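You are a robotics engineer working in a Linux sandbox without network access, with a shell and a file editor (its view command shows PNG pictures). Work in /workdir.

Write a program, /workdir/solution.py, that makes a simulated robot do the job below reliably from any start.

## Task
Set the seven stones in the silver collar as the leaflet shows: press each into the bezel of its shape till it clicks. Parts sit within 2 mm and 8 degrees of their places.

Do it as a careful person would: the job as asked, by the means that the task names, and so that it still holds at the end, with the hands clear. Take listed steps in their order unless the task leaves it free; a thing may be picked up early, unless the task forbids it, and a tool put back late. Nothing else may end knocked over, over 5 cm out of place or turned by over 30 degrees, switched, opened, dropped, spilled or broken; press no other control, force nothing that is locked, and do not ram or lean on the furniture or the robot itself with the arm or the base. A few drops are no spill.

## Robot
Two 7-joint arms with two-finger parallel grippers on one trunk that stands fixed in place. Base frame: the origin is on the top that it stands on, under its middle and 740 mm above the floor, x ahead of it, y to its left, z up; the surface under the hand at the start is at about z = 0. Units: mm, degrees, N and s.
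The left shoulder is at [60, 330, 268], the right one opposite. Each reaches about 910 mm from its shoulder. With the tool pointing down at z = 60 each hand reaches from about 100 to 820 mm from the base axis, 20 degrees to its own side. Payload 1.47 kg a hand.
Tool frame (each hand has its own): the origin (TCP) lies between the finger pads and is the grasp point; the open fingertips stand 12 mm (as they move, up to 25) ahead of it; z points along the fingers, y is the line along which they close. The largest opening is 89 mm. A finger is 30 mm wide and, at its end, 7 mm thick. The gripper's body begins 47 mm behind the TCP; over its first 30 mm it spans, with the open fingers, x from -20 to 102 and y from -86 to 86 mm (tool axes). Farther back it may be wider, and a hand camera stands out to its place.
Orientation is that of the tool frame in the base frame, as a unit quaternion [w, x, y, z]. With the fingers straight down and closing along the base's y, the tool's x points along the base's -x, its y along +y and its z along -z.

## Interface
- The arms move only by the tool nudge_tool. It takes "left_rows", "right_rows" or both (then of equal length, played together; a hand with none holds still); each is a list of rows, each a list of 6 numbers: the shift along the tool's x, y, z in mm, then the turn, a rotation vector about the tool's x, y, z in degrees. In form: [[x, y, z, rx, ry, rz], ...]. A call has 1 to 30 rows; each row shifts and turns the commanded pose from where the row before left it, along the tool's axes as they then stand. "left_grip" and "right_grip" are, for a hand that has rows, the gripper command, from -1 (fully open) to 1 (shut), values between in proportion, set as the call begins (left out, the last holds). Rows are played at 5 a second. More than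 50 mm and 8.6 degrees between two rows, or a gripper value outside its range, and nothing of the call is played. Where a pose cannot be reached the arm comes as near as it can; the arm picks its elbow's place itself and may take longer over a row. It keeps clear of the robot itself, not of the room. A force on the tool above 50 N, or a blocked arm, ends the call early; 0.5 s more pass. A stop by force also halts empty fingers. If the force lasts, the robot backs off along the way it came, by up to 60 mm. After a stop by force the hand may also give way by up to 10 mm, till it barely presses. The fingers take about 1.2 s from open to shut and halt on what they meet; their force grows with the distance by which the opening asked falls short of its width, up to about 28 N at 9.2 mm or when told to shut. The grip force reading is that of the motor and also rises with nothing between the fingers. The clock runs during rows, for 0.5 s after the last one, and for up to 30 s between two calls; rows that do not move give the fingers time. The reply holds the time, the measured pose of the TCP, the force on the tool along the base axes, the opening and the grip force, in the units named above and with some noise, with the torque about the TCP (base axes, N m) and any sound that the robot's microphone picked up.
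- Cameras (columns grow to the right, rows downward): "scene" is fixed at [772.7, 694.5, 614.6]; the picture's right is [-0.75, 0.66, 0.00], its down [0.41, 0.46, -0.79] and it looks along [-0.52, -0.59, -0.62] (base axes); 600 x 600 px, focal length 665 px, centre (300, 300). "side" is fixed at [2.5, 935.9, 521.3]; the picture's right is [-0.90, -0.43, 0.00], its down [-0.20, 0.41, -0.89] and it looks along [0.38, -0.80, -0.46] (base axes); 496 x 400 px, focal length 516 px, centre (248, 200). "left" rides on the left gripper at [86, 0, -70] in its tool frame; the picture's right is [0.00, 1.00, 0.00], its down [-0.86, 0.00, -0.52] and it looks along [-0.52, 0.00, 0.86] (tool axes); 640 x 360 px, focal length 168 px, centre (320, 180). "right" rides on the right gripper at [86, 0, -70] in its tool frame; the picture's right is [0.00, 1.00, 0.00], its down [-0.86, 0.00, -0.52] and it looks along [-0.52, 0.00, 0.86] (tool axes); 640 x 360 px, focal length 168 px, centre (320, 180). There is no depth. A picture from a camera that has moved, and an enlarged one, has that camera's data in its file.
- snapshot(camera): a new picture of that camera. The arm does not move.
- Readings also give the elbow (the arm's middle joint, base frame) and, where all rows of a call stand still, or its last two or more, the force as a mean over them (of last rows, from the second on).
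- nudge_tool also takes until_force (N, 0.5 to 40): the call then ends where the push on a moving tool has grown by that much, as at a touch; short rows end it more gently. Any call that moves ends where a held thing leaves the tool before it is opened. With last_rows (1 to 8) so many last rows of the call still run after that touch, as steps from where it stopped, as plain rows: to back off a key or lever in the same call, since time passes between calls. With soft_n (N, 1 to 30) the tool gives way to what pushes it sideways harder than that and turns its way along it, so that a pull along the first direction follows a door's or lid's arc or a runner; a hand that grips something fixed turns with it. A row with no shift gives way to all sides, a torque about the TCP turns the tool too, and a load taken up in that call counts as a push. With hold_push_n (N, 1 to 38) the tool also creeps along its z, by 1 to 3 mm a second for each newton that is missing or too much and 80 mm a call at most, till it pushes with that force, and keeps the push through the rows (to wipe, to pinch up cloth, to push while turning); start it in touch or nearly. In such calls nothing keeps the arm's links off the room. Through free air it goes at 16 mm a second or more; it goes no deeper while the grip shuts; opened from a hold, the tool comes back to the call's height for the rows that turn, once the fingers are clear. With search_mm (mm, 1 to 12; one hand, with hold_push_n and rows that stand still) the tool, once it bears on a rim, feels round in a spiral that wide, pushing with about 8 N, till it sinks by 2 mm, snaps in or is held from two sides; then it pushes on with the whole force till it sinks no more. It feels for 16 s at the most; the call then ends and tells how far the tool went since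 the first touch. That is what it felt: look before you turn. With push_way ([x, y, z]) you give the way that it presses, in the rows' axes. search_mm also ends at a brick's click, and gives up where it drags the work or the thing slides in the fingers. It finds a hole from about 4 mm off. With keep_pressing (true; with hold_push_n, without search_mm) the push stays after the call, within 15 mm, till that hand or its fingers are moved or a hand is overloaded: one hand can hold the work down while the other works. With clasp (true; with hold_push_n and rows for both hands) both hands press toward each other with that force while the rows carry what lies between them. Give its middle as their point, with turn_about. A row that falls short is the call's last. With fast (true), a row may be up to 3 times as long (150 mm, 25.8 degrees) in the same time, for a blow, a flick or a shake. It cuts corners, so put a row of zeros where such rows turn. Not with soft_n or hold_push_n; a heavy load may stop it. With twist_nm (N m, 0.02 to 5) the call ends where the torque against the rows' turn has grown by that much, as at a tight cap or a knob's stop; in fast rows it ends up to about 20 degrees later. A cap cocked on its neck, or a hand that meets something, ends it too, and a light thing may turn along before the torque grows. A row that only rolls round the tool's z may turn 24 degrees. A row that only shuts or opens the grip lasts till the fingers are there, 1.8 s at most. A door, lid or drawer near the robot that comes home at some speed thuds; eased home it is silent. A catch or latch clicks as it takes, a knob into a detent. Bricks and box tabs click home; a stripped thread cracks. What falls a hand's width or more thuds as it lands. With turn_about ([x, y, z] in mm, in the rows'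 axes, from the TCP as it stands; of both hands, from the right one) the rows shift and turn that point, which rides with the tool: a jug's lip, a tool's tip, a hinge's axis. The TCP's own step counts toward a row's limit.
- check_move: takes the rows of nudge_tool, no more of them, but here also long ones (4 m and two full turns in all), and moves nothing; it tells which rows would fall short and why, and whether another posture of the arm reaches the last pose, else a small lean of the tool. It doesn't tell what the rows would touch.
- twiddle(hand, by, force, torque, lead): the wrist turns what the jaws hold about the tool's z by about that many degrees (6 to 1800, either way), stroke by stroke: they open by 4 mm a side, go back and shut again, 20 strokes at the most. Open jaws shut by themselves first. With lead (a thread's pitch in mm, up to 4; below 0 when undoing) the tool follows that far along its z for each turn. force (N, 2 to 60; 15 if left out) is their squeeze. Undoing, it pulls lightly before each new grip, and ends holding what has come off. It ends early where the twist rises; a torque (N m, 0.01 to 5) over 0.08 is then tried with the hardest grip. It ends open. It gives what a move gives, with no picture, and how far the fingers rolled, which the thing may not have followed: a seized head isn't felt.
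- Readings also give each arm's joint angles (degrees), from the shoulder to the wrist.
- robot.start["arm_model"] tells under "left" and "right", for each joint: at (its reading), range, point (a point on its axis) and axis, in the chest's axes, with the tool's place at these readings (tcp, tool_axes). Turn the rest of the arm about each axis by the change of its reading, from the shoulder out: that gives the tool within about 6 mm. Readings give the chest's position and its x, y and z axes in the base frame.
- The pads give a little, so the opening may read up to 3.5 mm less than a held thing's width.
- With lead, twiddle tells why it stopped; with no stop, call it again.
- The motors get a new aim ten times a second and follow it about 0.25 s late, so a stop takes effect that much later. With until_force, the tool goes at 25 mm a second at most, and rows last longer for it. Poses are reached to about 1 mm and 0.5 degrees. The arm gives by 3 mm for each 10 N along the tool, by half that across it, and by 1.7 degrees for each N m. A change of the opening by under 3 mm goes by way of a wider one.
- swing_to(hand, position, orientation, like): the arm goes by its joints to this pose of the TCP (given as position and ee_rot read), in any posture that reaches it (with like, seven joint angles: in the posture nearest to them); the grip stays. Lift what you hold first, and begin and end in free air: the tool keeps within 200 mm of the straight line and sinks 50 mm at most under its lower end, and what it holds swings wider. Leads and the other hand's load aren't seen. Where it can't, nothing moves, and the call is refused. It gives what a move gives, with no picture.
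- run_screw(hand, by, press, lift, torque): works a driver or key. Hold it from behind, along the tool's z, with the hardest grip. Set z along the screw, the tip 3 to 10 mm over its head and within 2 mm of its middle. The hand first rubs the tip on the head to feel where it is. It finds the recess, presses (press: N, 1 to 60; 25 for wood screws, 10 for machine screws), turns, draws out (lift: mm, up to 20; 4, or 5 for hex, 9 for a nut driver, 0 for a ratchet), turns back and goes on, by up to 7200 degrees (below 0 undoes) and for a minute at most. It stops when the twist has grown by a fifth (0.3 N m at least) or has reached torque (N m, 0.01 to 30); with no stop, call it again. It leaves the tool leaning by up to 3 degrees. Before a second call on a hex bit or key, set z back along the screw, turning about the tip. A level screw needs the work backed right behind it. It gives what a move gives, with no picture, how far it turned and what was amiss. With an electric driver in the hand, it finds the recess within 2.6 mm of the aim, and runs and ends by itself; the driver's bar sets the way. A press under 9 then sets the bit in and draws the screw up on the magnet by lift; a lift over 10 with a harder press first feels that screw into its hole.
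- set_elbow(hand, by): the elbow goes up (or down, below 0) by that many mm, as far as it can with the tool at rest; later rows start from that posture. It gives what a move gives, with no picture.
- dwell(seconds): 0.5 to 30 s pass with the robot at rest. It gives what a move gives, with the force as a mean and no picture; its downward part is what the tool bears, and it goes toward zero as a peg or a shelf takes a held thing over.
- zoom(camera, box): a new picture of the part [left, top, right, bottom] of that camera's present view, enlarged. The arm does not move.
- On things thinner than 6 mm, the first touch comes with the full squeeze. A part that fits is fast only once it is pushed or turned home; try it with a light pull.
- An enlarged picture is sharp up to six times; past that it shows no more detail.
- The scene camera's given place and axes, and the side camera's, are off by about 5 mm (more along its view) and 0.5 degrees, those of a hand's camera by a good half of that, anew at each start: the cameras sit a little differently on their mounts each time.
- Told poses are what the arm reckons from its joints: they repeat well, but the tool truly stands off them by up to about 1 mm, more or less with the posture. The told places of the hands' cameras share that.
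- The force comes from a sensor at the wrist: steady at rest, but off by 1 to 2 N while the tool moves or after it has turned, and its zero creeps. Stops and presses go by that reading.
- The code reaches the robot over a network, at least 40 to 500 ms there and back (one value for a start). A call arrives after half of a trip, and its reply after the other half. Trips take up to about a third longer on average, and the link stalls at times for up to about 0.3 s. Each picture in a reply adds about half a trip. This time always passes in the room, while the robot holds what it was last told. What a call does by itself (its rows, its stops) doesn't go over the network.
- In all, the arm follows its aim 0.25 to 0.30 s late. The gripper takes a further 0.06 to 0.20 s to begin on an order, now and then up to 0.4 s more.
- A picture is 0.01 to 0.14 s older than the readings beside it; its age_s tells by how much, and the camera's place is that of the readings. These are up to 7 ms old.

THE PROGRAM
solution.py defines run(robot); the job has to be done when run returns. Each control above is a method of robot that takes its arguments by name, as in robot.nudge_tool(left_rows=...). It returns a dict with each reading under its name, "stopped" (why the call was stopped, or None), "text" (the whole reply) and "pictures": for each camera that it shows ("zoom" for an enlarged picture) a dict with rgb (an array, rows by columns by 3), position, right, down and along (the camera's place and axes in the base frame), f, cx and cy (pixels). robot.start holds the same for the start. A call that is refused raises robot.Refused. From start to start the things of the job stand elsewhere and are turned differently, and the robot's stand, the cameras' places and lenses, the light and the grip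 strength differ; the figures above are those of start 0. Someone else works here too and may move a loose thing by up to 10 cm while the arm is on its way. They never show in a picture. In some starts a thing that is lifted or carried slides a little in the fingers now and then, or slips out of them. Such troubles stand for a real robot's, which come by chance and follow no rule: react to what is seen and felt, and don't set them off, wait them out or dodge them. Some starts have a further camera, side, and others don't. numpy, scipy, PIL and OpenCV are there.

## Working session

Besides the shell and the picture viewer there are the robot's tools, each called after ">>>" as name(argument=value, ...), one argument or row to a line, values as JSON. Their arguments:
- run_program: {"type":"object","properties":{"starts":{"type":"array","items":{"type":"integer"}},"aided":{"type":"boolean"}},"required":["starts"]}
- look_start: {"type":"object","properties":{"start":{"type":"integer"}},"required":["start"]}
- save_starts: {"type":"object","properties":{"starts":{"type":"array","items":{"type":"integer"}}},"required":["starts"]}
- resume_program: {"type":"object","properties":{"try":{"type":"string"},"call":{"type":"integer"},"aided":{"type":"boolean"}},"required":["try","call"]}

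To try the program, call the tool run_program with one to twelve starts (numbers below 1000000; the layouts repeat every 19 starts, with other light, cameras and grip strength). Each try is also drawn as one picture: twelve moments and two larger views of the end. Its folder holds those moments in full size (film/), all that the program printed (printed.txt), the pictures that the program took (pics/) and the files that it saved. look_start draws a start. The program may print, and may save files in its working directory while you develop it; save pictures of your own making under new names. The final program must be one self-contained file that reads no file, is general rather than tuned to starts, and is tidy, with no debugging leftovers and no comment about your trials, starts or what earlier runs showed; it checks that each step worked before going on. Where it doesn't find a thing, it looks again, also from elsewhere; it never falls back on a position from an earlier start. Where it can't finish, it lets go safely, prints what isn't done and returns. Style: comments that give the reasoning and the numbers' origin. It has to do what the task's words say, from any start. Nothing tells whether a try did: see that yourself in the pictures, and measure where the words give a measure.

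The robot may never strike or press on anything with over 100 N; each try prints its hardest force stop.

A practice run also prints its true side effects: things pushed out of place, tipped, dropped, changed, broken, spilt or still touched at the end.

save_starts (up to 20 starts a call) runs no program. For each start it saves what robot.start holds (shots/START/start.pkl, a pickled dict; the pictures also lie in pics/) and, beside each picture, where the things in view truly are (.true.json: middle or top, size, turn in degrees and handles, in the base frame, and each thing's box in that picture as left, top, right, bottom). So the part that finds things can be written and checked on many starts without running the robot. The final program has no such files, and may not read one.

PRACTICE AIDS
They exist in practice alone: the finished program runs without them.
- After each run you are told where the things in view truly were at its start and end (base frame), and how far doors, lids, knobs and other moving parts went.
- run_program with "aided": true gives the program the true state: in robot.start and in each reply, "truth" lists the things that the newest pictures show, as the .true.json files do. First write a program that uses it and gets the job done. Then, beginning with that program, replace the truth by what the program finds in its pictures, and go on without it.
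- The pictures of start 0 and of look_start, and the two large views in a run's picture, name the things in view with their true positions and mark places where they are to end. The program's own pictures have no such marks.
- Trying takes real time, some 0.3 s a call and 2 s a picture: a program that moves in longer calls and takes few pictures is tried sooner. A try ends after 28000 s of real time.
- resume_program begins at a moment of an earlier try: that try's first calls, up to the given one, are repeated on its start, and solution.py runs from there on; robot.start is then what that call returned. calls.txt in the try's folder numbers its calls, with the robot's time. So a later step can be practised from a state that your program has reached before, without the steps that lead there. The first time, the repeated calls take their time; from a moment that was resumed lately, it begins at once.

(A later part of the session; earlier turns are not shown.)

```bash
cd /workdir/dev; ./lg 47 3002 845 1010 | cut -c1-220 | head -150
```

```text
[845 1035s] . l 19 {until_force: 5} [375.7, 140.5, 63.9] F [0.3, 0.2, 0.3] w 36.7 q [34, 1, 17, 162, -109, 49, 160] {stopp: the force on the tool changed by as much as was }
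[845 1035s] SETBACK in advance the fingers met something beside the square stone
[846 1036s] . l 3 [350.2, 136.9, 79.3] F [0.1, -0.2, -0.1] w 36.7 q [37, -6, 20, 165, -101, 48, 156] 
[848 1039s] . l 9 {left: -1.0} [424.3, 147.7, 98.9] F [-0.9, 0.1, 1.0] w 88.3 q [36, 0, -9, 140, 0, 39, 38] 
[849 1039s] stones 3 sq(400,148) w40 e12, ro(185,152) w6 e4, ro(207,199) w5 e4
[852 1041s] . l 7 {left: -1.0} [414.5, 140.5, 98.9] F [-0.7, 0.2, 0.6] w 88.3 q [36, -1, -8, 141, 0, 40, -4] 
[853 1043s] . l 6 {left: -1.0} [406.3, 134.6, 98.8] F [-1.0, 0.2, 0.3] w 88.3 q [36, -1, -7, 142, 0, 39, -39] 
[854 1043s] STONE square [409.52 143.93 33.92] yaw 49.6 tilt 1.9 | err [-2.48 0.93 0.92] dyaw -0.4 truetilt 180 cpu 0.4
[855 1043s] PLAN set left (hold [ -0. 0. -29.88 0. -0. 90. ] w 20.7 open 30.7 tooltilt 2, 3, roll, -12) cpu 0.0
[856 1045s] . l 1 {left: 0.31} [406.4, 134.6, 98.7] F [-0.6, 0.0, 0.3] w 30.5 q [36, -1, -7, 142, 0, 39, -39] 
[858 1047s] . l 5 {left: 0.31} [408.0, 142.1, 97.2] F [-0.8, 0.0, 0.7] w 30.5 q [35, -2, -6, 144, -3, 37, -9] 
[859 1047s] RECHECK ((0.5), ([-0.09, -0.26, 0.01]), square [409.63 144.18 33.92] yaw 50.1 tilt 1.9 | err [-2.37 1.18 0.92] dyaw 0.1 truetilt 180) 0.72
[860 1050s] . l 11 {until_force: 5} [407.7, 144.1, 62.9] F [0.2, 0.4, 0.1] w 30.5 q [34, 3, -6, 146, -2, 30, -9] 
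[861 1051s] . l 3 {until_force: 5} [410.1, 144.1, 57.1] F [0.0, -0.3, 0.0] w 30.5 q [34, 4, -6, 145, -2, 30, -10] 
[862 1052s] . l 1 {left: 1.0} [410.0, 144.1, 57.0] F [-0.1, -0.3, 0.0] w 20.8 q [34, 4, -6, 145, -2, 30, -10] 
[863 1054s] . l 3 [409.1, 143.9, 76.0] F [0.0, -0.1, -0.2] w 20.8 q [34, 1, -6, 144, -2, 34, -10] 
[865 1056s] . l 7 [321.0, 256.0, 74.7] F [-0.1, -0.2, -0.1] w 20.8 q [29, -23, -15, 167, -10, 35, -22] 
[866 1057s] . swing l 0 [321.2, 256.6, 74.7] F [-0.1, -0.3, -0.1] w 20.8 q [18, -22, -2, 168, -2, 35, -29] 
[867 1057s] RECHECK ((-0.0), ([-0.41, 0.19, 0. ]), square [320.3 257.22 51.64] yaw 44.4 tilt 0.2 | err [-1.7 1.22 0.64] dyaw 0.4 truetilt 179) 0.92
[867 1057s] gold [ 1.26 -1.41 -0.66] 0.8
[867 1057s] gold [ 1.27 -1.41 -0.66] 0.8
[867 1057s] goal [340.69 238.15 53.36]
[868 1059s] . l 6 [340.5, 237.4, 62.1] F [-0.4, -0.2, 0.0] w 20.8 q [19, -14, -1, 164, -1, 31, -28] 
[869 1060s] . l 3 [340.6, 238.4, 59.2] F [-0.3, -0.2, 0.1] w 20.8 q [20, -13, -2, 163, 0, 30, -28] 
[870 1062s] . l 8 {hold_push_n: 7} [340.7, 238.6, 54.2] F [-4.0, 1.6, 9.2] w 20.8 q [20, -12, -2, 164, 0, 29, -28] 
[871 1064s] . l 1 {left: 0.42} [340.4, 238.7, 54.2] F [-0.2, 0.0, -0.1] w 25.9 q [20, -12, -2, 164, 0, 29, -28] 
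[872 1065s] . l 3 [340.4, 238.2, 77.5] F [-0.1, 0.0, -0.2] w 25.9 q [19, -17, -2, 163, 0, 35, -28] 
[873 1066s] . l 1 {left: 1.0} [340.4, 238.2, 77.5] F [-0.3, -0.2, -0.2] w 0.0 q [19, -17, -2, 163, 0, 35, -28] 
[875 1067s] . l 2 {left: 1.0} [339.7, 239.8, 69.5] F [-0.3, -0.2, -0.1] w 0.0 q [19, -16, -1, 164, -1, 32, -28] 
[876 1069s] . l 4 {until_force: 5} [339.5, 238.7, 61.0] F [0.1, -0.2, 0.1] w 0.0 q [19, -14, -1, 164, -1, 30, -28] 
[877 1071s] . l 8 {hold_push_n: 7} [340.2, 238.4, 60.5] F [-1.7, 2.5, 7.9] w 0.0 q [19, -14, -1, 164, -1, 30, -28] 
[878 1072s] . l 2 [339.6, 238.6, 76.8] F [-0.3, -0.1, 0.1] w 0.0 q [19, -18, -1, 164, -1, 34, -28] 
[879 1073s] . l 1 {left: 1.0} [339.7, 238.6, 76.8] F [-0.1, 0.2, 0.0] w 0.0 q [19, -18, -1, 164, -1, 34, -28] 
[881 1074s] . l 2 {left: 1.0} [339.6, 239.4, 69.3] F [0.2, 0.0, 0.1] w 0.0 q [19, -16, -1, 163, -1, 33, -28] 
[882 1075s] . l 4 {until_force: 5} [339.3, 238.6, 61.7] F [0.1, -0.1, 0.0] w 0.0 q [19, -15, -1, 164, -1, 30, -28] 
[883 1078s] . l 8 {hold_push_n: 10.5} [340.1, 238.9, 60.1] F [-4.5, 1.8, 11.2] w 0.0 q [19, -14, -1, 164, -1, 30, -28] 
[884 1078s] . l 2 [339.3, 239.0, 76.7] F [-0.1, 0.1, -0.3] w 0.0 q [19, -18, -1, 164, -1, 34, -28] 
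[885 1079s] . l 1 {left: 1.0} [339.4, 238.9, 76.7] F [-0.1, -0.1, -0.4] w 0.0 q [19, -18, -1, 164, -1, 34, -28] 
[887 1080s] . l 2 {left: 1.0} [339.6, 239.0, 69.3] F [0.0, -0.1, 0.0] w 0.0 q [19, -16, -1, 164, -1, 32, -28] 
[888 1082s] . l 4 {until_force: 5} [339.7, 238.9, 61.2] F [-0.3, -0.1, 0.2] w 0.0 q [19, -14, -1, 164, -1, 31, -28] 
[889 1084s] . l 8 {hold_push_n: 17.5} [340.8, 238.9, 60.3] F [-6.2, 2.0, 17.8] w 0.0 q [19, -14, -1, 164, -1, 30, -28] 
[890 1085s] . l 2 [340.4, 239.0, 72.7] F [-0.2, 0.1, 0.0] w 0.0 q [19, -16, -1, 163, -1, 34, -28] 
[891 1086s] . l 1 {left: 1.0} [340.3, 239.0, 72.6] F [-0.2, 0.1, 0.1] w 0.0 q [19, -16, -1, 163, -1, 34, -28] 
[893 1087s] . l 3 {left: 1.0} [300.5, 172.9, 69.7] F [-0.1, -0.2, 0.1] w 0.0 q [27, -18, 7, 165, 4, 33, -17] 
[894 1089s] . l 4 {until_force: 5} [301.4, 173.2, 61.6] F [-0.3, 0.0, 0.1] w 0.0 q [26, -16, 8, 165, 4, 30, -16] 
[895 1091s] . l 8 {hold_push_n: 7} [301.7, 173.0, 60.9] F [-2.4, 1.2, 6.1] w 0.0 q [26, -16, 8, 165, 4, 30, -16] 
[896 1092s] . l 2 [301.5, 173.3, 77.1] F [-0.3, 0.2, 0.2] w 0.0 q [26, -19, 8, 165, 4, 34, -16] 
[897 1093s] . l 1 {left: 1.0} [301.5, 173.3, 77.0] F [-0.2, 0.2, 0.4] w 0.0 q [26, -19, 8, 165, 4, 34, -16] 
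[899 1094s] . l 3 {left: 1.0} [311.0, 212.8, 68.9] F [0.1, -0.2, 0.1] w 0.0 q [23, -20, 3, 167, 2, 33, -23] 
[900 1096s] . l 4 {until_force: 5} [311.8, 214.0, 61.3] F [-0.2, 0.3, -0.2] w 0.0 q [22, -18, 3, 167, 1, 31, -22] 
[901 1098s] . l 8 {hold_push_n: 7} [312.1, 213.9, 60.8] F [-2.5, 1.3, 5.8] w 0.0 q [22, -18, 3, 167, 1, 30, -22] 
[902 1099s] . l 2 [311.5, 213.3, 77.7] F [-0.1, 0.2, 0.0] w 0.0 q [22, -22, 3, 167, 2, 35, -22] 
[903 1100s] . l 1 {left: 1.0} [311.5, 213.3, 77.6] F [0.0, 0.2, 0.0] w 0.0 q [22, -22, 3, 167, 2, 35, -22] 
[905 1101s] . l 4 {left: 1.0} [309.0, 131.9, 69.1] F [-0.1, 0.1, -0.1] w 0.0 q [28, -11, 11, 159, 4, 32, -10] 
[906 1102s] . l 4 {until_force: 5} [308.9, 131.6, 61.3] F [0.0, 0.0, 0.0] w 0.0 q [28, -10, 12, 160, 4, 30, -10] 
[907 1105s] . l 8 {hold_push_n: 7} [309.2, 131.3, 60.8] F [-2.0, 1.4, 5.5] w 0.0 q [28, -10, 12, 160, 4, 30, -10] 
[908 1106s] . l 2 [309.6, 131.9, 77.6] F [0.3, 0.1, -0.3] w 0.0 q [28, -13, 11, 159, 4, 34, -11] 
[909 1107s] . l 1 {left: 1.0} [309.6, 131.9, 77.4] F [0.3, 0.2, -0.1] w 0.0 q [28, -13, 11, 159, 4, 34, -11] 
[911 1108s] . l 2 {left: 1.0} [335.8, 104.7, 68.9] F [-0.2, 0.1, 0.0] w 0.0 q [27, -4, 12, 152, 2, 32, -9] 
[912 1109s] . l 4 {until_force: 5} [336.7, 105.1, 61.7] F [0.3, 0.1, 0.2] w 0.0 q [27, -3, 12, 152, 0, 31, -8] 
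[913 1111s] . l 8 {hold_push_n: 7} [337.1, 104.5, 51.8] F [-2.1, 1.6, 5.7] w 0.0 q [27, -1, 12, 152, 0, 29, -7] 
[914 1113s] . l 3 [336.7, 104.7, 78.0] F [0.3, 0.0, 0.0] w 0.0 q [27, -6, 12, 151, 2, 34, -8] 
[914 1113s] SETBACK in press_home the square stone has not clicked
[914 1113s] SETBACK in advance the square stone has not clicked
[916 1115s] . l 8 {left: -1.0} [374.4, 229.6, 192.0] F [0.2, -0.1, 0.1] w 88.8 q [12, -26, 6, 148, 3, 58, 23] 
[917 1117s] . l 8 {left: -1.0} [365.4, 348.9, 305.4] F [0.4, 0.0, -0.2] w 88.8 q [-6, -34, 2, 135, 1, 80, 57] 
[918 1120s] . l 8 {left: -1.0} [313.6, 448.9, 420.8] F [0.4, -0.3, -0.7] w 88.8 q [-24, -35, 0, 116, 0, 98, 90] 
[921 1121s] . l 2 {left: -1.0} [313.9, 447.7, 419.6] F [0.4, -0.3, -0.6] w 88.8 q [-24, -34, 0, 116, 0, 99, 90] 
[923 1122s] . r 2 {right: -1.0} [340.4, -329.8, 420.1] F [0.2, -0.6, -0.9] w 88.8 q [-38, -39, 22, 116, 14, 101, 72] 
[924 1122s] match [366.62 169.38 24. ] 1.4 2.06 cpu 0.3
[924 1122s] match [ 848.88 -291.7 24. ] 89.6 1.24 cpu 0.3
[924 1122s] match [ 787.19 -426.7 24. ] -126.5 0.8 cpu 0.3
[924 1122s] match [500.85 216.56 0. ] 4.3 1.05 cpu 0.8
[924 1122s] leaflet err [ 0.08 -0.24 0. ] 0.3
[926 1125s] . r 5 {right: -1.0} [391.9, -253.4, 358.3] F [0.3, -0.6, -0.8] w 88.8 q [-34, -34, 34, 120, 18, 89, 76] 
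[927 1126s] . swing r 0 [391.9, -253.7, 358.5] F [0.1, -0.7, -0.8] w 88.8 q [-23, -30, 26, 120, 13, 88, 81] 
[928 1128s] . r 5 {right: -1.0} [421.3, -153.6, 297.9] F [0.0, -0.2, -1.0] w 88.8 q [-20, -20, 39, 121, 13, 75, 88] 
[929 1129s] . swing r 0 [421.8, -153.7, 298.1] F [0.1, -0.2, -0.9] w 88.8 q [-3, -17, 25, 121, 7, 74, 93] 
[930 1131s] . r 5 {right: -1.0} [418.9, -39.1, 236.7] F [0.2, -0.5, -0.9] w 88.8 q [3, -2, 36, 117, 1, 64, 104] 
[931 1132s] . r 5 {right: -1.0} [383.5, 81.5, 176.2] F [0.2, -0.4, -0.5] w 88.8 q [15, 16, 40, 110, -12, 58, 118] 
[932 1134s] . swing r 0 [383.3, 81.8, 176.4] F [0.3, -0.4, -0.7] w 88.8 q [30, 14, 24, 110, -6, 58, 114] 
[933 1135s] . swing r 0 [383.5, 81.8, 176.5] F [0.1, -0.1, -0.6] w 88.8 q [38, 13, 14, 110, -4, 57, 112] 
[934 1136s] . r 5 {right: -1.0} [307.7, 198.6, 115.2] F [0.2, -0.3, -0.8] w 88.8 q [50, 30, 17, 97, -10, 55, 121] 
[935 1137s] . swing r 0 [307.5, 198.7, 114.9] F [0.0, -0.5, -0.7] w 88.8 q [60, 28, 6, 98, -3, 54, 116] 
[938 1139s] . r 5 {right: -1.0} [304.6, 178.9, 115.1] F [0.2, -0.2, -0.8] w 88.8 q [55, 25, 11, 103, -6, 52, 87] 
[939 1140s] . r 4 {right: -1.0} [301.3, 166.0, 114.7] F [0.1, 0.0, -0.6] w 88.8 q [51, 24, 14, 106, -7, 51, 66] 
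[940 1142s] . swing r 0 [301.3, 166.2, 114.8] F [0.2, -0.1, -0.8] w 88.8 q [56, 23, 9, 106, -5, 51, 64] 
[941 1143s] . r 4 {right: -1.0} [298.7, 150.7, 114.7] F [0.4, 0.0, -0.9] w 88.8 q [52, 21, 13, 110, -6, 50, 42] 
[944 1145s] . r 6 {right: -1.0} [321.3, 139.0, 114.8] F [0.0, -0.6, -0.6] w 88.8 q [44, 21, 18, 110, -8, 50, 2] 
[945 1146s] . swing r 0 [321.2, 138.9, 114.8] F [0.1, 0.1, -0.7] w 88.8 q [50, 20, 12, 111, -5, 49, -1] 
[946 1147s] . r 5 {right: -1.0} [338.7, 128.5, 114.7] F [0.1, -0.8, -0.7] w 88.8 q [44, 21, 16, 111, -8, 50, -32] 
[947 1148s] . swing r 0 [339.0, 128.7, 115.0] F [0.4, -0.3, -0.7] w 88.8 q [47, 20, 13, 110, -6, 50, -33] 
[950 1150s] . r 5 {right: -1.0} [353.1, 141.9, 114.6] F [0.5, -0.6, -0.7] w 88.8 q [44, 24, 16, 106, -8, 51, -62] 
[951 1151s] . swing r 0 [353.4, 141.6, 114.5] F [0.5, -0.5, -0.7] w 88.8 q [49, 24, 10, 106, -5, 51, -64] 
[952 1152s] . r 4 {right: -1.0} [363.3, 152.9, 115.4] F [0.4, -0.8, -0.6] w 88.8 q [46, 26, 14, 102, -8, 52, -86] 
[953 1153s] . swing r 0 [363.2, 153.1, 115.4] F [0.6, -0.7, -0.7] w 88.8 q [49, 26, 11, 102, -6, 52, -87] 
[954 1155s] . r 4 {right: -1.0} [374.1, 162.5, 114.4] F [0.6, -0.6, -0.6] w 88.8 q [47, 29, 12, 98, -8, 54, -109] 
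[955 1156s] . swing r 0 [374.2, 162.4, 114.7] F [0.7, -1.1, -0.7] w 88.8 q [52, 28, 7, 98, -4, 54, -111] 
[956 1156s] gold [ 3.08 5.76 -3.57 -0.39 -0.87 -0.1 -0.27 0.15 0.08] 0.7
[956 1156s] calib True right [302.58 173.57 24. ] -2.16 [-0.24 -4.49 1.4 -0.43 -0.11 -0.09]
[958 1158s] . r 6 {right: -1.0} [414.2, 74.7, 160.7] F [0.5, -0.7, -0.7] w 88.8 q [49, 16, 0, 108, 0, 56, -83] 
[959 1159s] . swing r 0 [414.2, 74.7, 160.7] F [0.4, -0.7, -0.7] w 88.8 q [42, 17, 8, 108, -3, 56, -81] 
[960 1161s] . r 6 {right: -1.0} [435.9, -13.7, 207.3] F [0.5, -0.3, -0.8] w 88.8 q [38, 5, 2, 115, 0, 60, -52] 
[961 1163s] . r 6 {right: -1.0} [441.5, -98.2, 253.5] F [0.6, -0.1, -0.8] w 88.8 q [33, -5, -2, 118, 0, 67, -21] 
[962 1165s] . r 6 {right: -1.0} [428.8, -176.1, 300.6] F [0.2, 0.0, -0.6] w 88.8 q [26, -16, -3, 121, -1, 74, 11] 
[963 1166s] . swing r 0 [429.1, -176.1, 301.2] F [0.4, -0.2, -0.7] w 88.8 q [11, -16, 10, 121, 3, 74, 7] 
[964 1167s] . swing r 0 [429.0, -176.2, 301.2] F [0.3, 0.1, -0.9] w 88.8 q [-2, -17, 22, 121, 6, 74, 4] 
[965 1169s] . r 6 {right: -1.0} [403.5, -244.7, 346.1] F [0.3, -0.3, -0.6] w 88.8 q [-12, -26, 20, 121, 9, 84, 32] 
[966 1170s] . r 5 {right: -1.0} [374.6, -291.5, 383.2] F [0.2, 0.0, -0.9] w 88.8 q [-20, -32, 18, 119, 10, 92, 54] 
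[967 1171s] . swing r 0 [374.5, -291.2, 383.1] F [0.5, -0.3, -0.6] w 88.8 q [-27, -34, 23, 119, 12, 92, 51] 
[968 1173s] . r 5 {right: -1.0} [339.8, -330.1, 420.4] F [0.3, -0.5, -0.8] w 88.8 q [-35, -39, 20, 116, 13, 101, 73] 
[970 1175s] . l 7 {left: -1.0} [365.4, 300.5, 267.3] F [0.4, -0.1, -0.4] w 88.8 q [-14, -35, 15, 140, 9, 74, 94] 
[971 1176s] . swing l 0 [365.3, 300.4, 267.3] F [0.4, -0.2, -0.3] w 88.8 q [2, -34, 3, 141, 2, 73, 102] 
[972 1178s] . l 7 {left: -1.0} [330.7, 133.1, 114.3] F [0.3, -0.4, -0.2] w 88.8 q [15, -16, 22, 153, 9, 43, 110] 
[973 1179s] . swing l 0 [330.8, 133.1, 114.6] F [0.3, -0.3, -0.3] w 88.8 q [30, -16, 6, 153, 3, 42, 114] 
[976 1181s] . l 6 {left: -1.0} [314.3, 151.5, 114.5] F [0.1, -0.2, 0.0] w 88.8 q [34, -21, 1, 158, 1, 43, 78] 
[977 1183s] . l 6 {left: -1.0} [298.2, 167.8, 114.5] F [0.0, -0.2, 0.0] w 88.8 q [41, -26, -7, 162, -4, 44, 43] 
[980 1186s] . l 10 {left: -1.0} [320.0, 208.6, 115.9] F [0.3, -0.5, -0.1] w 88.8 q [47, -29, -24, 162, -16, 46, -28] 
[981 1187s] . swing l 0 [320.1, 208.5, 116.0] F [0.0, -0.6, -0.2] w 88.8 q [33, -27, -9, 162, -6, 44, -35] 
[982 1188s] . swing l 0 [320.2, 208.5, 116.1] F [0.2, -0.6, 0.0] w 88.8 q [26, -27, -2, 162, -1, 44, -39] 
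[985 1190s] . l 6 {left: -1.0} [344.0, 202.8, 115.6] F [0.1, -0.5, -0.4] w 88.8 q [33, -21, -9, 158, -5, 43, -75] 
[986 1192s] . l 6 {left: -1.0} [367.8, 198.0, 115.2] F [0.1, -0.5, -0.8] w 88.8 q [39, -16, -16, 153, -6, 42, -111] 
[987 1193s] . swing l 0 [367.7, 198.3, 115.0] F [0.2, -0.4, -0.7] w 88.8 q [25, -16, -2, 154, 0, 42, -116] 
[988 1193s] gold [-0.75 -0.25 0.24 1.44 -0.55 -0.11 -0.18 -0.41 -0.23] 0.68
[988 1193s] calib True left [301.82 173.35 24. ] -1.93 [ 2.81 -1.37 -5.6 -0.29 -0.43 -0.24]
[988 1193s] stones 4 sq(390,157) w7 e3, sq(341,237) w7 e2, ro(207,199) w5 e4, ro(185,152) w5 e4
[990 1195s] . l 5 {left: -1.0} [384.7, 142.5, 98.7] F [0.3, -0.4, -0.5] w 88.8 q [24, -6, 6, 147, 1, 38, -78] 
[991 1195s] stones 4 sq(392,158) w28 e2, sq(347,237) w6 e5, ro(207,199) w5 e4, ro(185,152) w5 e4
[994 1198s] . l 7 {left: -1.0} [396.7, 146.8, 98.8] F [0.2, -0.3, 0.0] w 88.8 q [21, -4, 7, 145, 0, 39, -36] 
[995 1199s] . l 6 {left: -1.0} [404.5, 151.3, 99.4] F [0.1, -0.1, 0.2] w 88.8 q [19, -3, 8, 144, 1, 39, -1] 
[996 1199s] STONE square [390.68 157.28 33.5 ] yaw 15.8 tilt 0.0 | err [-1.32 0.28 0.5 ] dyaw -0.2 truetilt 0 cpu 0.5
[1008 1199s] PLAN set left None cpu 0.2
[1009 1199s] PLAN lay left (hold [ 0. 0. -26.98 0. 0. 0. ] w 20.7 open 30.7 tooltilt 0, ([373.12, -27.59, 54.18, 43.38, -0. , -0. ]), ([365.19, -25.92, 54.18, -3.93, -0. , 0. ])) cpu 2.3
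[1010 1205s] . l 1 {left: 0.31} [404.3, 151.6, 99.1] F [0.2, -0.3, 0.2] w 30.5 q [19, -3, 8, 144, 1, 39, -1] 
```

```bash
cd /workdir; cat src/2_vision.py
```

```text
# ---------------------------------------------------------------- pictures
# A pixel's tint is (log red/green, log blue/green, log green), less that of the
# green table in the same camera. That takes out the camera's and the light's cast.

TABLE, PAPER, WOOD, VELVET, SILVER = (0, 0), (.25, .02), (.33, -.17), (.12, .24), (.22, .08)
STONE_TINT = {      # each limit lies about halfway between the stone and its nearest background
    "teardrop": lambda red, blue: (red < -.16) & (blue > -.12) & (blue < .36),
    "oval": lambda red, blue: (red > .55) & (blue > -.1 - .3 * red),
    "square": lambda red, blue: (blue > .43) & (red < .35),
    "round": lambda red, blue: (red > .36) & (blue < -.36) & (blue < -.1 - .4 * red),
}


class View:
    """A picture, its camera, and a mask of what is known to stand in the way."""

    def __init__(self, picture, table_tint=0, mount=np.eye(4)):
        told = np.eye(4)
        told[:3] = np.stack([picture[key] for key in ("right", "down", "along", "position")], 1)
        self.pose = told @ mount
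        self.from_base = inv(self.pose)
        self.f, self.centre = picture["f"], np.array([picture["cx"], picture["cy"]]) - .5
        smooth = cv2.GaussianBlur(np.asarray(picture["rgb"], np.float32), (0, 0), .7)
        red, green, blue = np.log(smooth + 6).transpose(2, 0, 1)    # + 6 calms the grain in the dark
        self.tint = np.dstack([red - green, blue - green, green]) - np.float32(table_tint)
        self.hidden = np.zeros(red.shape, bool)

    def pixels(self, in_camera):
        return self.centre + self.f * in_camera[..., :2] / np.maximum(in_camera[..., 2:], 1)

    def project(self, points):
        return self.pixels(place(self.from_base, points))

    def scale_at(self, point):
        """Pixels per mm there."""
        return self.f / max(place(self.from_base, point)[2], 1)

    def rays(self, pixels):
        flat = (np.asarray(pixels, float) - self.centre) / self.f
        rays = flat @ self.pose[:3, :2].T + self.pose[:3, 2]
        return rays / norm(rays, axis=-1, keepdims=True)

    def cover(self, bodies):
        """The pixels that these convex bodies cover."""
        mask = np.zeros(self.hidden.shape, np.uint8)
        for body in bodies:
            points = place(self.from_base, body)
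            front, back = points[points[:, 2] > 10], points[points[:, 2] <= 10, None]
            if len(front):      # cut off what lies behind the lens
                cut = back + (front - back) * ((10 - back) / (front - back + 1e-9))[..., 2:]
                corners = self.pixels(np.vstack([front, *cut])).round().astype(np.int32)
                cv2.fillConvexPoly(mask, cv2.convexHull(corners), 1)
        return mask > 0

    def read(self, image, pixels):
        """The image's values at these pixels; nan where hidden or outside the picture."""
        image = np.where(self.hidden, np.nan, image)
        return map_coordinates(image, [pixels[..., 1], pixels[..., 0]], order=1, cval=np.nan)

    def shows(self, point):
        return bool(np.isfinite(self.read(self.tint[..., 2], self.project([point])))[0])

    def likeness(self, tint, tolerance=.09):
        return np.exp(-np.square(self.tint[..., :2] - tint).sum(-1) / tolerance ** 2)

    def stone_mask(self, kind):
        return STONE_TINT[kind](self.tint[..., 0], self.tint[..., 1]) & ~self.hidden


def best_match(views, patches, origin, xs, ys, yaws):
    """Search a level thing's pose about origin, coarse to fine. Returns it and its score.

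    A patch is (points on the thing, the tint to be seen there, a weight).
    """
    maps = [[view.likeness(tint) for view in views] for _, tint, _ in patches]
    axes = [np.asarray(axis, float) for axis in (xs, ys, yaws)]
    for _ in range(3):
        tried = lattice(*axes)
        poses = np.array([origin @ level(x, y, 0, yaw) for x, y, yaw in tried])
        score = 0
        for (points, _, weight), images in zip(patches, maps):
            moved = points @ poses[:, :3, :3].transpose(0, 2, 1) + poses[:, None, :3, 3]
            seen = np.hstack([view.read(image, view.project(moved)) for view, image in zip(views, images)])
            # What is mostly out of sight must not win by a few lucky points.
            score = score + weight * np.nansum(seen, 1) / np.maximum(np.isfinite(seen).sum(1), len(points))
        best = np.argmax(score)
        axes = [at + (axis[1] - axis[0]) * np.linspace(-1.5, 1.5, 9) for at, axis in zip(tried[best], axes)]
    return poses[best], score[best]


def find_board(views):
    """The collar's rough pose, from the pattern of velvet, wood and silver; or None."""
    grid = lattice(np.arange(60, 900, 5), np.arange(-700, 700, 5), [BOARD_TOP])
    velvet = np.fmax.reduce([view.read(view.likeness(VELVET), view.project(grid)) for view in views])
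    share = cv2.blur(np.nan_to_num(velvet).reshape(-1, 280), (40, 40)).ravel()
    cloth = lattice(np.arange(-34, 178, 14), np.arange(-98, 99, 14))
    silver = ((norm((cloth - PLATE.mean(0)) / np.ptp(PLATE, axis=0), axis=1) < .5)
              & (norm(cloth - DISC_MIDDLE, axis=1) > DISC_RADIUS) & (cloth[:, 0] < DISC_MIDDLE[0]))
    patches = [(at_height(cloth[silver], 0), SILVER, 1), (at_height(cloth[~silver], 0), VELVET, 1),
               (lattice(np.arange(-25, 170, 15), [-119, 119], [-4]), WOOD, 1)]
    found = []
    for _ in range(3):      # the room holds other bluish surfaces too
        x, y, _ = grid[np.argmax(share)]
        share[norm(grid[:, :2] - [x, y], axis=1) < 200] = 0
        middle = np.r_[BOARD.mean(0), 0]
        centred = [(points - middle, tint, weight) for points, tint, weight in patches]
        near = np.arange(-36, 37, 9)
        pose, score = best_match(views, centred, frame((x, y, FLOOR)), near, near, np.arange(0, 360, 6))
        found.append((score, pose @ frame(-middle)))
    score, pose = max(found, key=lambda item: item[0])
    return pose if score > 1.2 else None


def find_leaflet(views, collar):
    """The leaflet's pose behind the collar; or None. From whatever side it is seen, there
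    is paper and no table just inside the edges of its base and its face, and the reverse outside."""
    def border(inset):
        half, slope = LEAFLET_HALF - inset, LEAFLET_RUN / LEAFLET_TOP
        return np.vstack([lattice([inset, LEAFLET_DEPTH - inset], np.linspace(-190, 190, 12), [0]),
                          lattice(np.linspace(20, LEAFLET_DEPTH - 20, 8), [-half, half], [0]),
                          [(slope * z, y, z) for y in (-half, half) for z in range(20, 150, 25)]])

    patches = [(border(4), PAPER, 1), (border(-4), PAPER, -1),
               (border(4), TABLE, -1), (border(-4), TABLE, 1), (border(18), TABLE, -1), (border(-18), TABLE, .5)]
    pose, score = best_match(views, patches, raised(collar, -FLOOR), np.arange(150, 381, 10),
                             np.arange(-260, 261, 13), np.arange(-28, 29, 4))
    return pose if score > .75 else None


def spot_stones(view, site):
    """All blobs of a stone's colour and size: (kind, middle, how telling the sighting is)."""
    known = [place(site.leaflet, LEAFLET)]     # it has stones printed on it
    known += [place(site.collar, np.vstack([seat.stone, seat.wall])) for seat in site.filled]
    free = ~view.cover(known)
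    plain = np.maximum(view.likeness(TABLE, .13), view.likeness(PAPER, .13))
    eye, found = view.pose[:3, 3], []
    for kind, outline in OUTLINE.items():
        mask = (view.stone_mask(kind) & free).astype(np.uint8)
        if kind == "round":     # the bezels have its colour, but are thin
            size = int(np.clip(5 * view.scale_at(site.collar[:3, 3]), 2, 25)) | 1
            thick = cv2.morphologyEx(mask, cv2.MORPH_OPEN, cv2.getStructuringElement(cv2.MORPH_ELLIPSE, (size, size)))
            mask = np.where(view.cover([site.board_block()]), thick, mask)
        _, _, stats, middles = cv2.connectedComponentsWithStats(mask)
        for count, middle in zip(stats[1:, cv2.CC_STAT_AREA], middles[1:]):
            ray = view.rays(middle)
            if count < 6 or ray[2] > -.25:
                continue
            point = eye + ray * (FLOOR + 7 - eye[2]) / ray[2]
            on_board = site.on_board(point, -3)
            if not on_board:
                point = eye + ray * (9 - eye[2]) / ray[2]
            elif kind == "round" and ray[2] > -.6:      # seen from so low, a bezel looks solid
                continue
            area = count / view.scale_at(point) ** 2 * (ray @ view.pose[:3, 2])
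            size = area / cv2.contourArea(outline.astype(np.float32))
            around = view.read(plain, view.project(at_height(point[:2] + 30 * NORMALS, 2)))
            if .35 < size < 2.4 and site.in_reach(point) and (on_board or np.mean(around > .4) > .25):
                found.append((kind, point, np.sqrt(count) * min(size, 1)))
    return found


# ---------------------------------------------------------------- fitting outlines

EDGE_NOISE = .15    # mm: about a pixel of an enlarged hand picture
FIXED = 1e-3        # the spread of an unknown that is to stay as it is
FREE, SLIDING = [3, 3, 3, 10, 10, 10], [3, 3, FIXED, FIXED, FIXED, 6]


def gold_edge(red, blue, _light):
    """Along lines that lead outward: where yellow ends."""
    return -gaussian_filter1d(np.clip(red - blue, 0, 1.1), 2, order=1)


def stone_edge(kind):
    def strength(red, blue, light):
        """Along lines that lead outward: sharp changes, with none of the stone's colour beyond.

        Colour alone won't do: the polished walls mirror what they stand on.
        """
        change = norm([gaussian_filter1d(c, 1.5, order=1) for c in (red, blue, .5 * light)], axis=0)
        own = STONE_TINT[kind](red, blue)
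        beyond = np.cumsum(own[:, ::-1], 1)[:, ::-1]
        return change / (1 + np.square(beyond / 8))
    return strength


def find_edges(view, body, to_camera, reach, strength):
    """Points on a convex body's outline, their normals, and the edges found within reach of them."""
    flat = view.pixels(place(to_camera, body))
    hull = cv2.convexHull(flat.astype(np.float32), returnPoints=False)[:, 0]
    hull = np.r_[hull, hull[0]]
    scale = view.f / max(place(to_camera, body.mean(0))[2], 30)
    sides = np.diff(flat[hull], axis=0)
    run = np.r_[0, np.cumsum(norm(sides, axis=1))]
    stops = np.linspace(0, run[-1], 64, endpoint=False)
    points = np.stack([np.interp(stops, run, axis) for axis in body[hull].T], 1)
    normals = sides[np.searchsorted(run, stops, "right") - 1, ::-1] * [1, -1]
    normals /= norm(normals, axis=1, keepdims=True)
    offsets = np.arange(-reach * scale - 1, reach * scale + 1.1, .5)
    lines = view.pixels(place(to_camera, points))[:, None] + offsets[:, None] * normals[:, None]
    tints = np.array([view.read(view.tint[..., c], lines) for c in range(3)])
    seen = np.isfinite(tints).all((0, 2))
    edges = strength(*np.nan_to_num(tints)) * np.exp(-.5 * np.square(offsets / offsets[0]))
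    targets = lines[np.arange(len(lines)), edges.argmax(1)]
    # A line with no more than grain on it counts as a miss, far enough off to have no pull.
    faint = edges.max(1) < .008
    targets[faint] += 30 * scale * normals[faint]
    return points[seen], normals[seen] / scale, targets[seen]


def fit_edges(views, bodies, to_cameras, spread, reaches, strength):
    """Fit the unknowns x of to_cameras(x), the bodies' pose in each view, to the edges seen.

    Returns x and the share of the visible outline that then lies on an edge; a view
    in which hardly any does pulls that down sharply (it is the geometric mean).
    """
    x = np.zeros(len(spread))
    for reach in reaches:
        found = [[np.concatenate(part) for part in zip(*(find_edges(view, body, pose, reach, strength)
                                                         for body in bodies))]
                 for view, pose in zip(views, to_cameras(x))]

        def misfit(x, found=found):
            return np.concatenate([((view.pixels(place(pose, points)) - targets) * normals).sum(1)
                                   for view, pose, (points, normals, targets) in zip(views, to_cameras(x), found)])

        if len(misfit(x)) < 12:
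            return x, 0
        noise = max(EDGE_NOISE, reach / 5)
        x = solve(lambda x: misfit(x) / noise, x, spread)
    hits = np.split(abs(misfit(x)) < 2 * EDGE_NOISE, np.cumsum([len(points) for points, _, _ in found]))
    return x, np.exp(np.mean([np.log(part.mean() + 1e-3) for part in hits if len(part)]))


def stone_blob(view, kind, near, site):
    """The convex outline of the stone that shows closest to that point, as rays; or None."""
    scale = view.scale_at(near)
    filled = view.cover(site.set_stones())
    mask = (view.stone_mask(kind) & ~filled).astype(np.uint8)
    # Closing mends highlights; opening removes the bezels and what they mirror.
    for operation, mm in ((cv2.MORPH_CLOSE, .6), (cv2.MORPH_OPEN, 5 if site.on_board(near, 0) else 1.5)):
        size = int(mm * scale) | 1
        mask = cv2.morphologyEx(mask, operation, cv2.getStructuringElement(cv2.MORPH_ELLIPSE, (size, size)))
    blobs = [blob[:, 0] for blob in cv2.findContours(mask, cv2.RETR_EXTERNAL, cv2.CHAIN_APPROX_NONE)[0]
             if cv2.contourArea(blob) > 90 * scale ** 2]
    if not blobs:
        return None
    blob = min(blobs, key=lambda blob: norm(blob.mean(0) - view.project(near)))
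    return view.rays(cv2.convexHull(blob)[:, 0])


def rough_poses(views, blobs, kind):
    """The poses that best explain the blobs: one upright, one on its side, one upside down."""
    eyes = [view.pose[:3, 3] for view in views]
    sights = [(blob.min(0) + blob.max(0)) / norm(blob.min(0) + blob.max(0)) for blob in blobs]
    across = [np.eye(3) - np.outer(sight, sight) for sight in sights]
    middle = np.linalg.solve(sum(across), sum(a @ eye for a, eye in zip(across, eyes)))
    cameras = [inv(frame(eye, turn_onto([0, 0, 1], sight))) for eye, sight in zip(eyes, sights)]

    def extents(points, eye):
        """How far the points' outline reaches along each of NORMALS, in mm at the stone."""
        return (points[:, :2] / points[:, 2:] @ NORMALS.T).max(0) * norm(middle - eye)

    seen = np.array([extents(blob @ camera[:3, :3].T, eye) for blob, camera, eye in zip(blobs, cameras, eyes)])
    body = BODY[kind] - MIDDLE

    def misfit(pose):
        gaps = np.array([extents(place(camera @ pose, body), eye) for camera, eye in zip(cameras, eyes)]) - seen
        shifts = gaps @ NORMALS * 2 / len(NORMALS)      # each view may be off as a whole
        return np.r_[(gaps - shifts @ NORMALS.T).ravel() / .4, 3 * shifts.ravel()]

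    poses = []
    for tilts in ((0, 15, 30), (60, 90, 120), (155, 180)):
        tried = [frame(middle, np.r_[tilt * heading(way), 0]) @ level(0, 0, 0, spin) for tilt in tilts
                 for way in np.linspace(0, 360, 1 + int(18 * np.sin(np.radians(tilt))), endpoint=False)
                 for spin in range(0, SYMMETRY[kind], 15)]
        start = min(tried, key=lambda pose: np.log1p(np.square(misfit(pose) / 2)).sum())
        x = solve(lambda x: misfit(start @ frame(x[:3], x[3:])), np.zeros(6), [5, 5, 5, 15, 15, 15])
        poses.append(start @ frame(x[:3], x[3:]) @ frame(-MIDDLE))
    return poses


def refine_stone(views, kind, pose, spread, reaches, body=None):
    """Fit a stone's pose to its edges; spread is the doubt in its place (base axes) and turn (its own)."""
    def moved(x):
        return frame(x[:3]) @ pose @ frame(MIDDLE, x[3:6]) @ frame(-MIDDLE)

    def to_cameras(x):      # the arm's own error differs a little from view to view
        return [view.from_base @ frame(slack) @ moved(x) for view, slack in zip(views, x[6:].reshape(-1, 3))]

    slack = [.08 if len(views) > 1 else FIXED] * 3 * len(views)
    spread = [*spread[:5], FIXED if kind == "round" else spread[5], *slack]
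    x, share = fit_edges(views, [BODY[kind] if body is None else body], to_cameras, spread, reaches, stone_edge(kind))
    return moved(x), share


def recheck_stone(view, kind, pose, may_turn=True):
    """Correct a stone's place and heading from one picture; None if it isn't about there."""
    pose, share = refine_stone([view], kind, pose, SLIDING if may_turn else SLIDING[:5] + [FIXED], (3, 2, 1.2, .7, .7))
    return pose if share > .4 else None


def recheck_collar(view, collar, seat):
    """Correct the collar's pose from the bezels around this one; None if they aren't about there."""
    def moved(x):
        return collar @ seat.pose @ level(x[0], x[1], 0, x[2]) @ inv(seat.pose)

    fits = [fit_edges([view], [other.wall for other in SEATS], lambda x: [view.from_base @ moved(x)],
                      [5, 5, 3], reaches + (1.5, .8, .8), gold_edge) for reaches in ((2.5,), (8, 6, 4, 2.5))]
    x, share = max(fits, key=lambda fit: fit[1])
    return moved(x) if share > .45 else None


def measure_stone(views, kind, near, site, least_share):
    """The full pose of the stone seen near that point from two sides; None if too little of its outline fits."""
    blobs = [stone_blob(view, kind, near, site) for view in views]
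    if any(blob is None for blob in blobs):
        return None
    sight = np.mean([view.pose[:3, 3] for view in views], 0) - near
    fits = []

    def lowered(pose, height):      # along the line of sight: distance is what pictures tell worst
        return frame(-height * sight / sight[2]) @ pose

    def consider(pose, spread=FREE, bonus=0, shown=None):
        """Fit and score a guess. Stones mostly lie flat, tilt only on something, and are seldom overturned."""
        pose, share = refine_stone(views, kind, pose, spread, (3, 2, 1.2, .7, .7), shown)
        body = place(pose, BODY[kind])
        foot = body[:, 2].min() - site.height_over_ground(body)
        if tilt_of(pose) > 45:
            bonus = -.12
        elif spread is FREE and site.ground_around(body).max() < foot + 1.5:
            bonus = -.15
        fits.append((share + bonus - .08 * max(site.misfit_to_ground(body) - 1, 0), share, pose))
        return pose

    upright, on_side, overturned = rough_poses(views, blobs, kind)
    grounds = np.unique(site.ground_around(place(upright, BODY[kind])))
    upright = consider(upright)
    flat = level(*place(upright, MIDDLE) - MIDDLE, bearing(upright[:, 0]))
    flats = [consider(lowered(flat, flat[2, 3] - ground), SLIDING, .08)
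             for ground in grounds if abs(flat[2, 3] - ground) < 8]
    # With base and dome swapped a stone has nearly the same outline, so each is tried both ways.
    swap = frame((0, 0, 10.5), (180, 0, 0))
    for pose in (*flats, upright, consider(on_side), consider(overturned)):
        consider(pose @ swap)
    if kind == "round":     # on its side it has much the same blob at any heading
        for yaw in range(0, 360, 30):
            guess = level(*place(on_side, MIDDLE), yaw) @ frame(turn=(0, 90, 0)) @ frame(-MIDDLE)
            if abs(tilt_of(consider(guess)) - 90) > 10:
                fits.pop()
    for seat in site.free_seats(kind):
        if norm(place(site.collar @ seat.pose, MIDDLE) - near) < 14:
            # In its bezel a stone's foot is hidden; a round one merges with the gold.
            shown = (np.vstack([BODY[kind], place(inv(seat.pose), seat.wall)]) if kind == "round"
                     else np.maximum(BODY[kind], [-np.inf, -np.inf, RIM]))
            consider(site.collar @ seat.pose, SLIDING, .2, shown)
    _, share, pose = max(fits, key=lambda fit: fit[0])
    global FITS; FITS = fits #DBG
    return lowered(pose, site.height_over_ground(place(pose, BODY[kind]))) if share > least_share else None
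```

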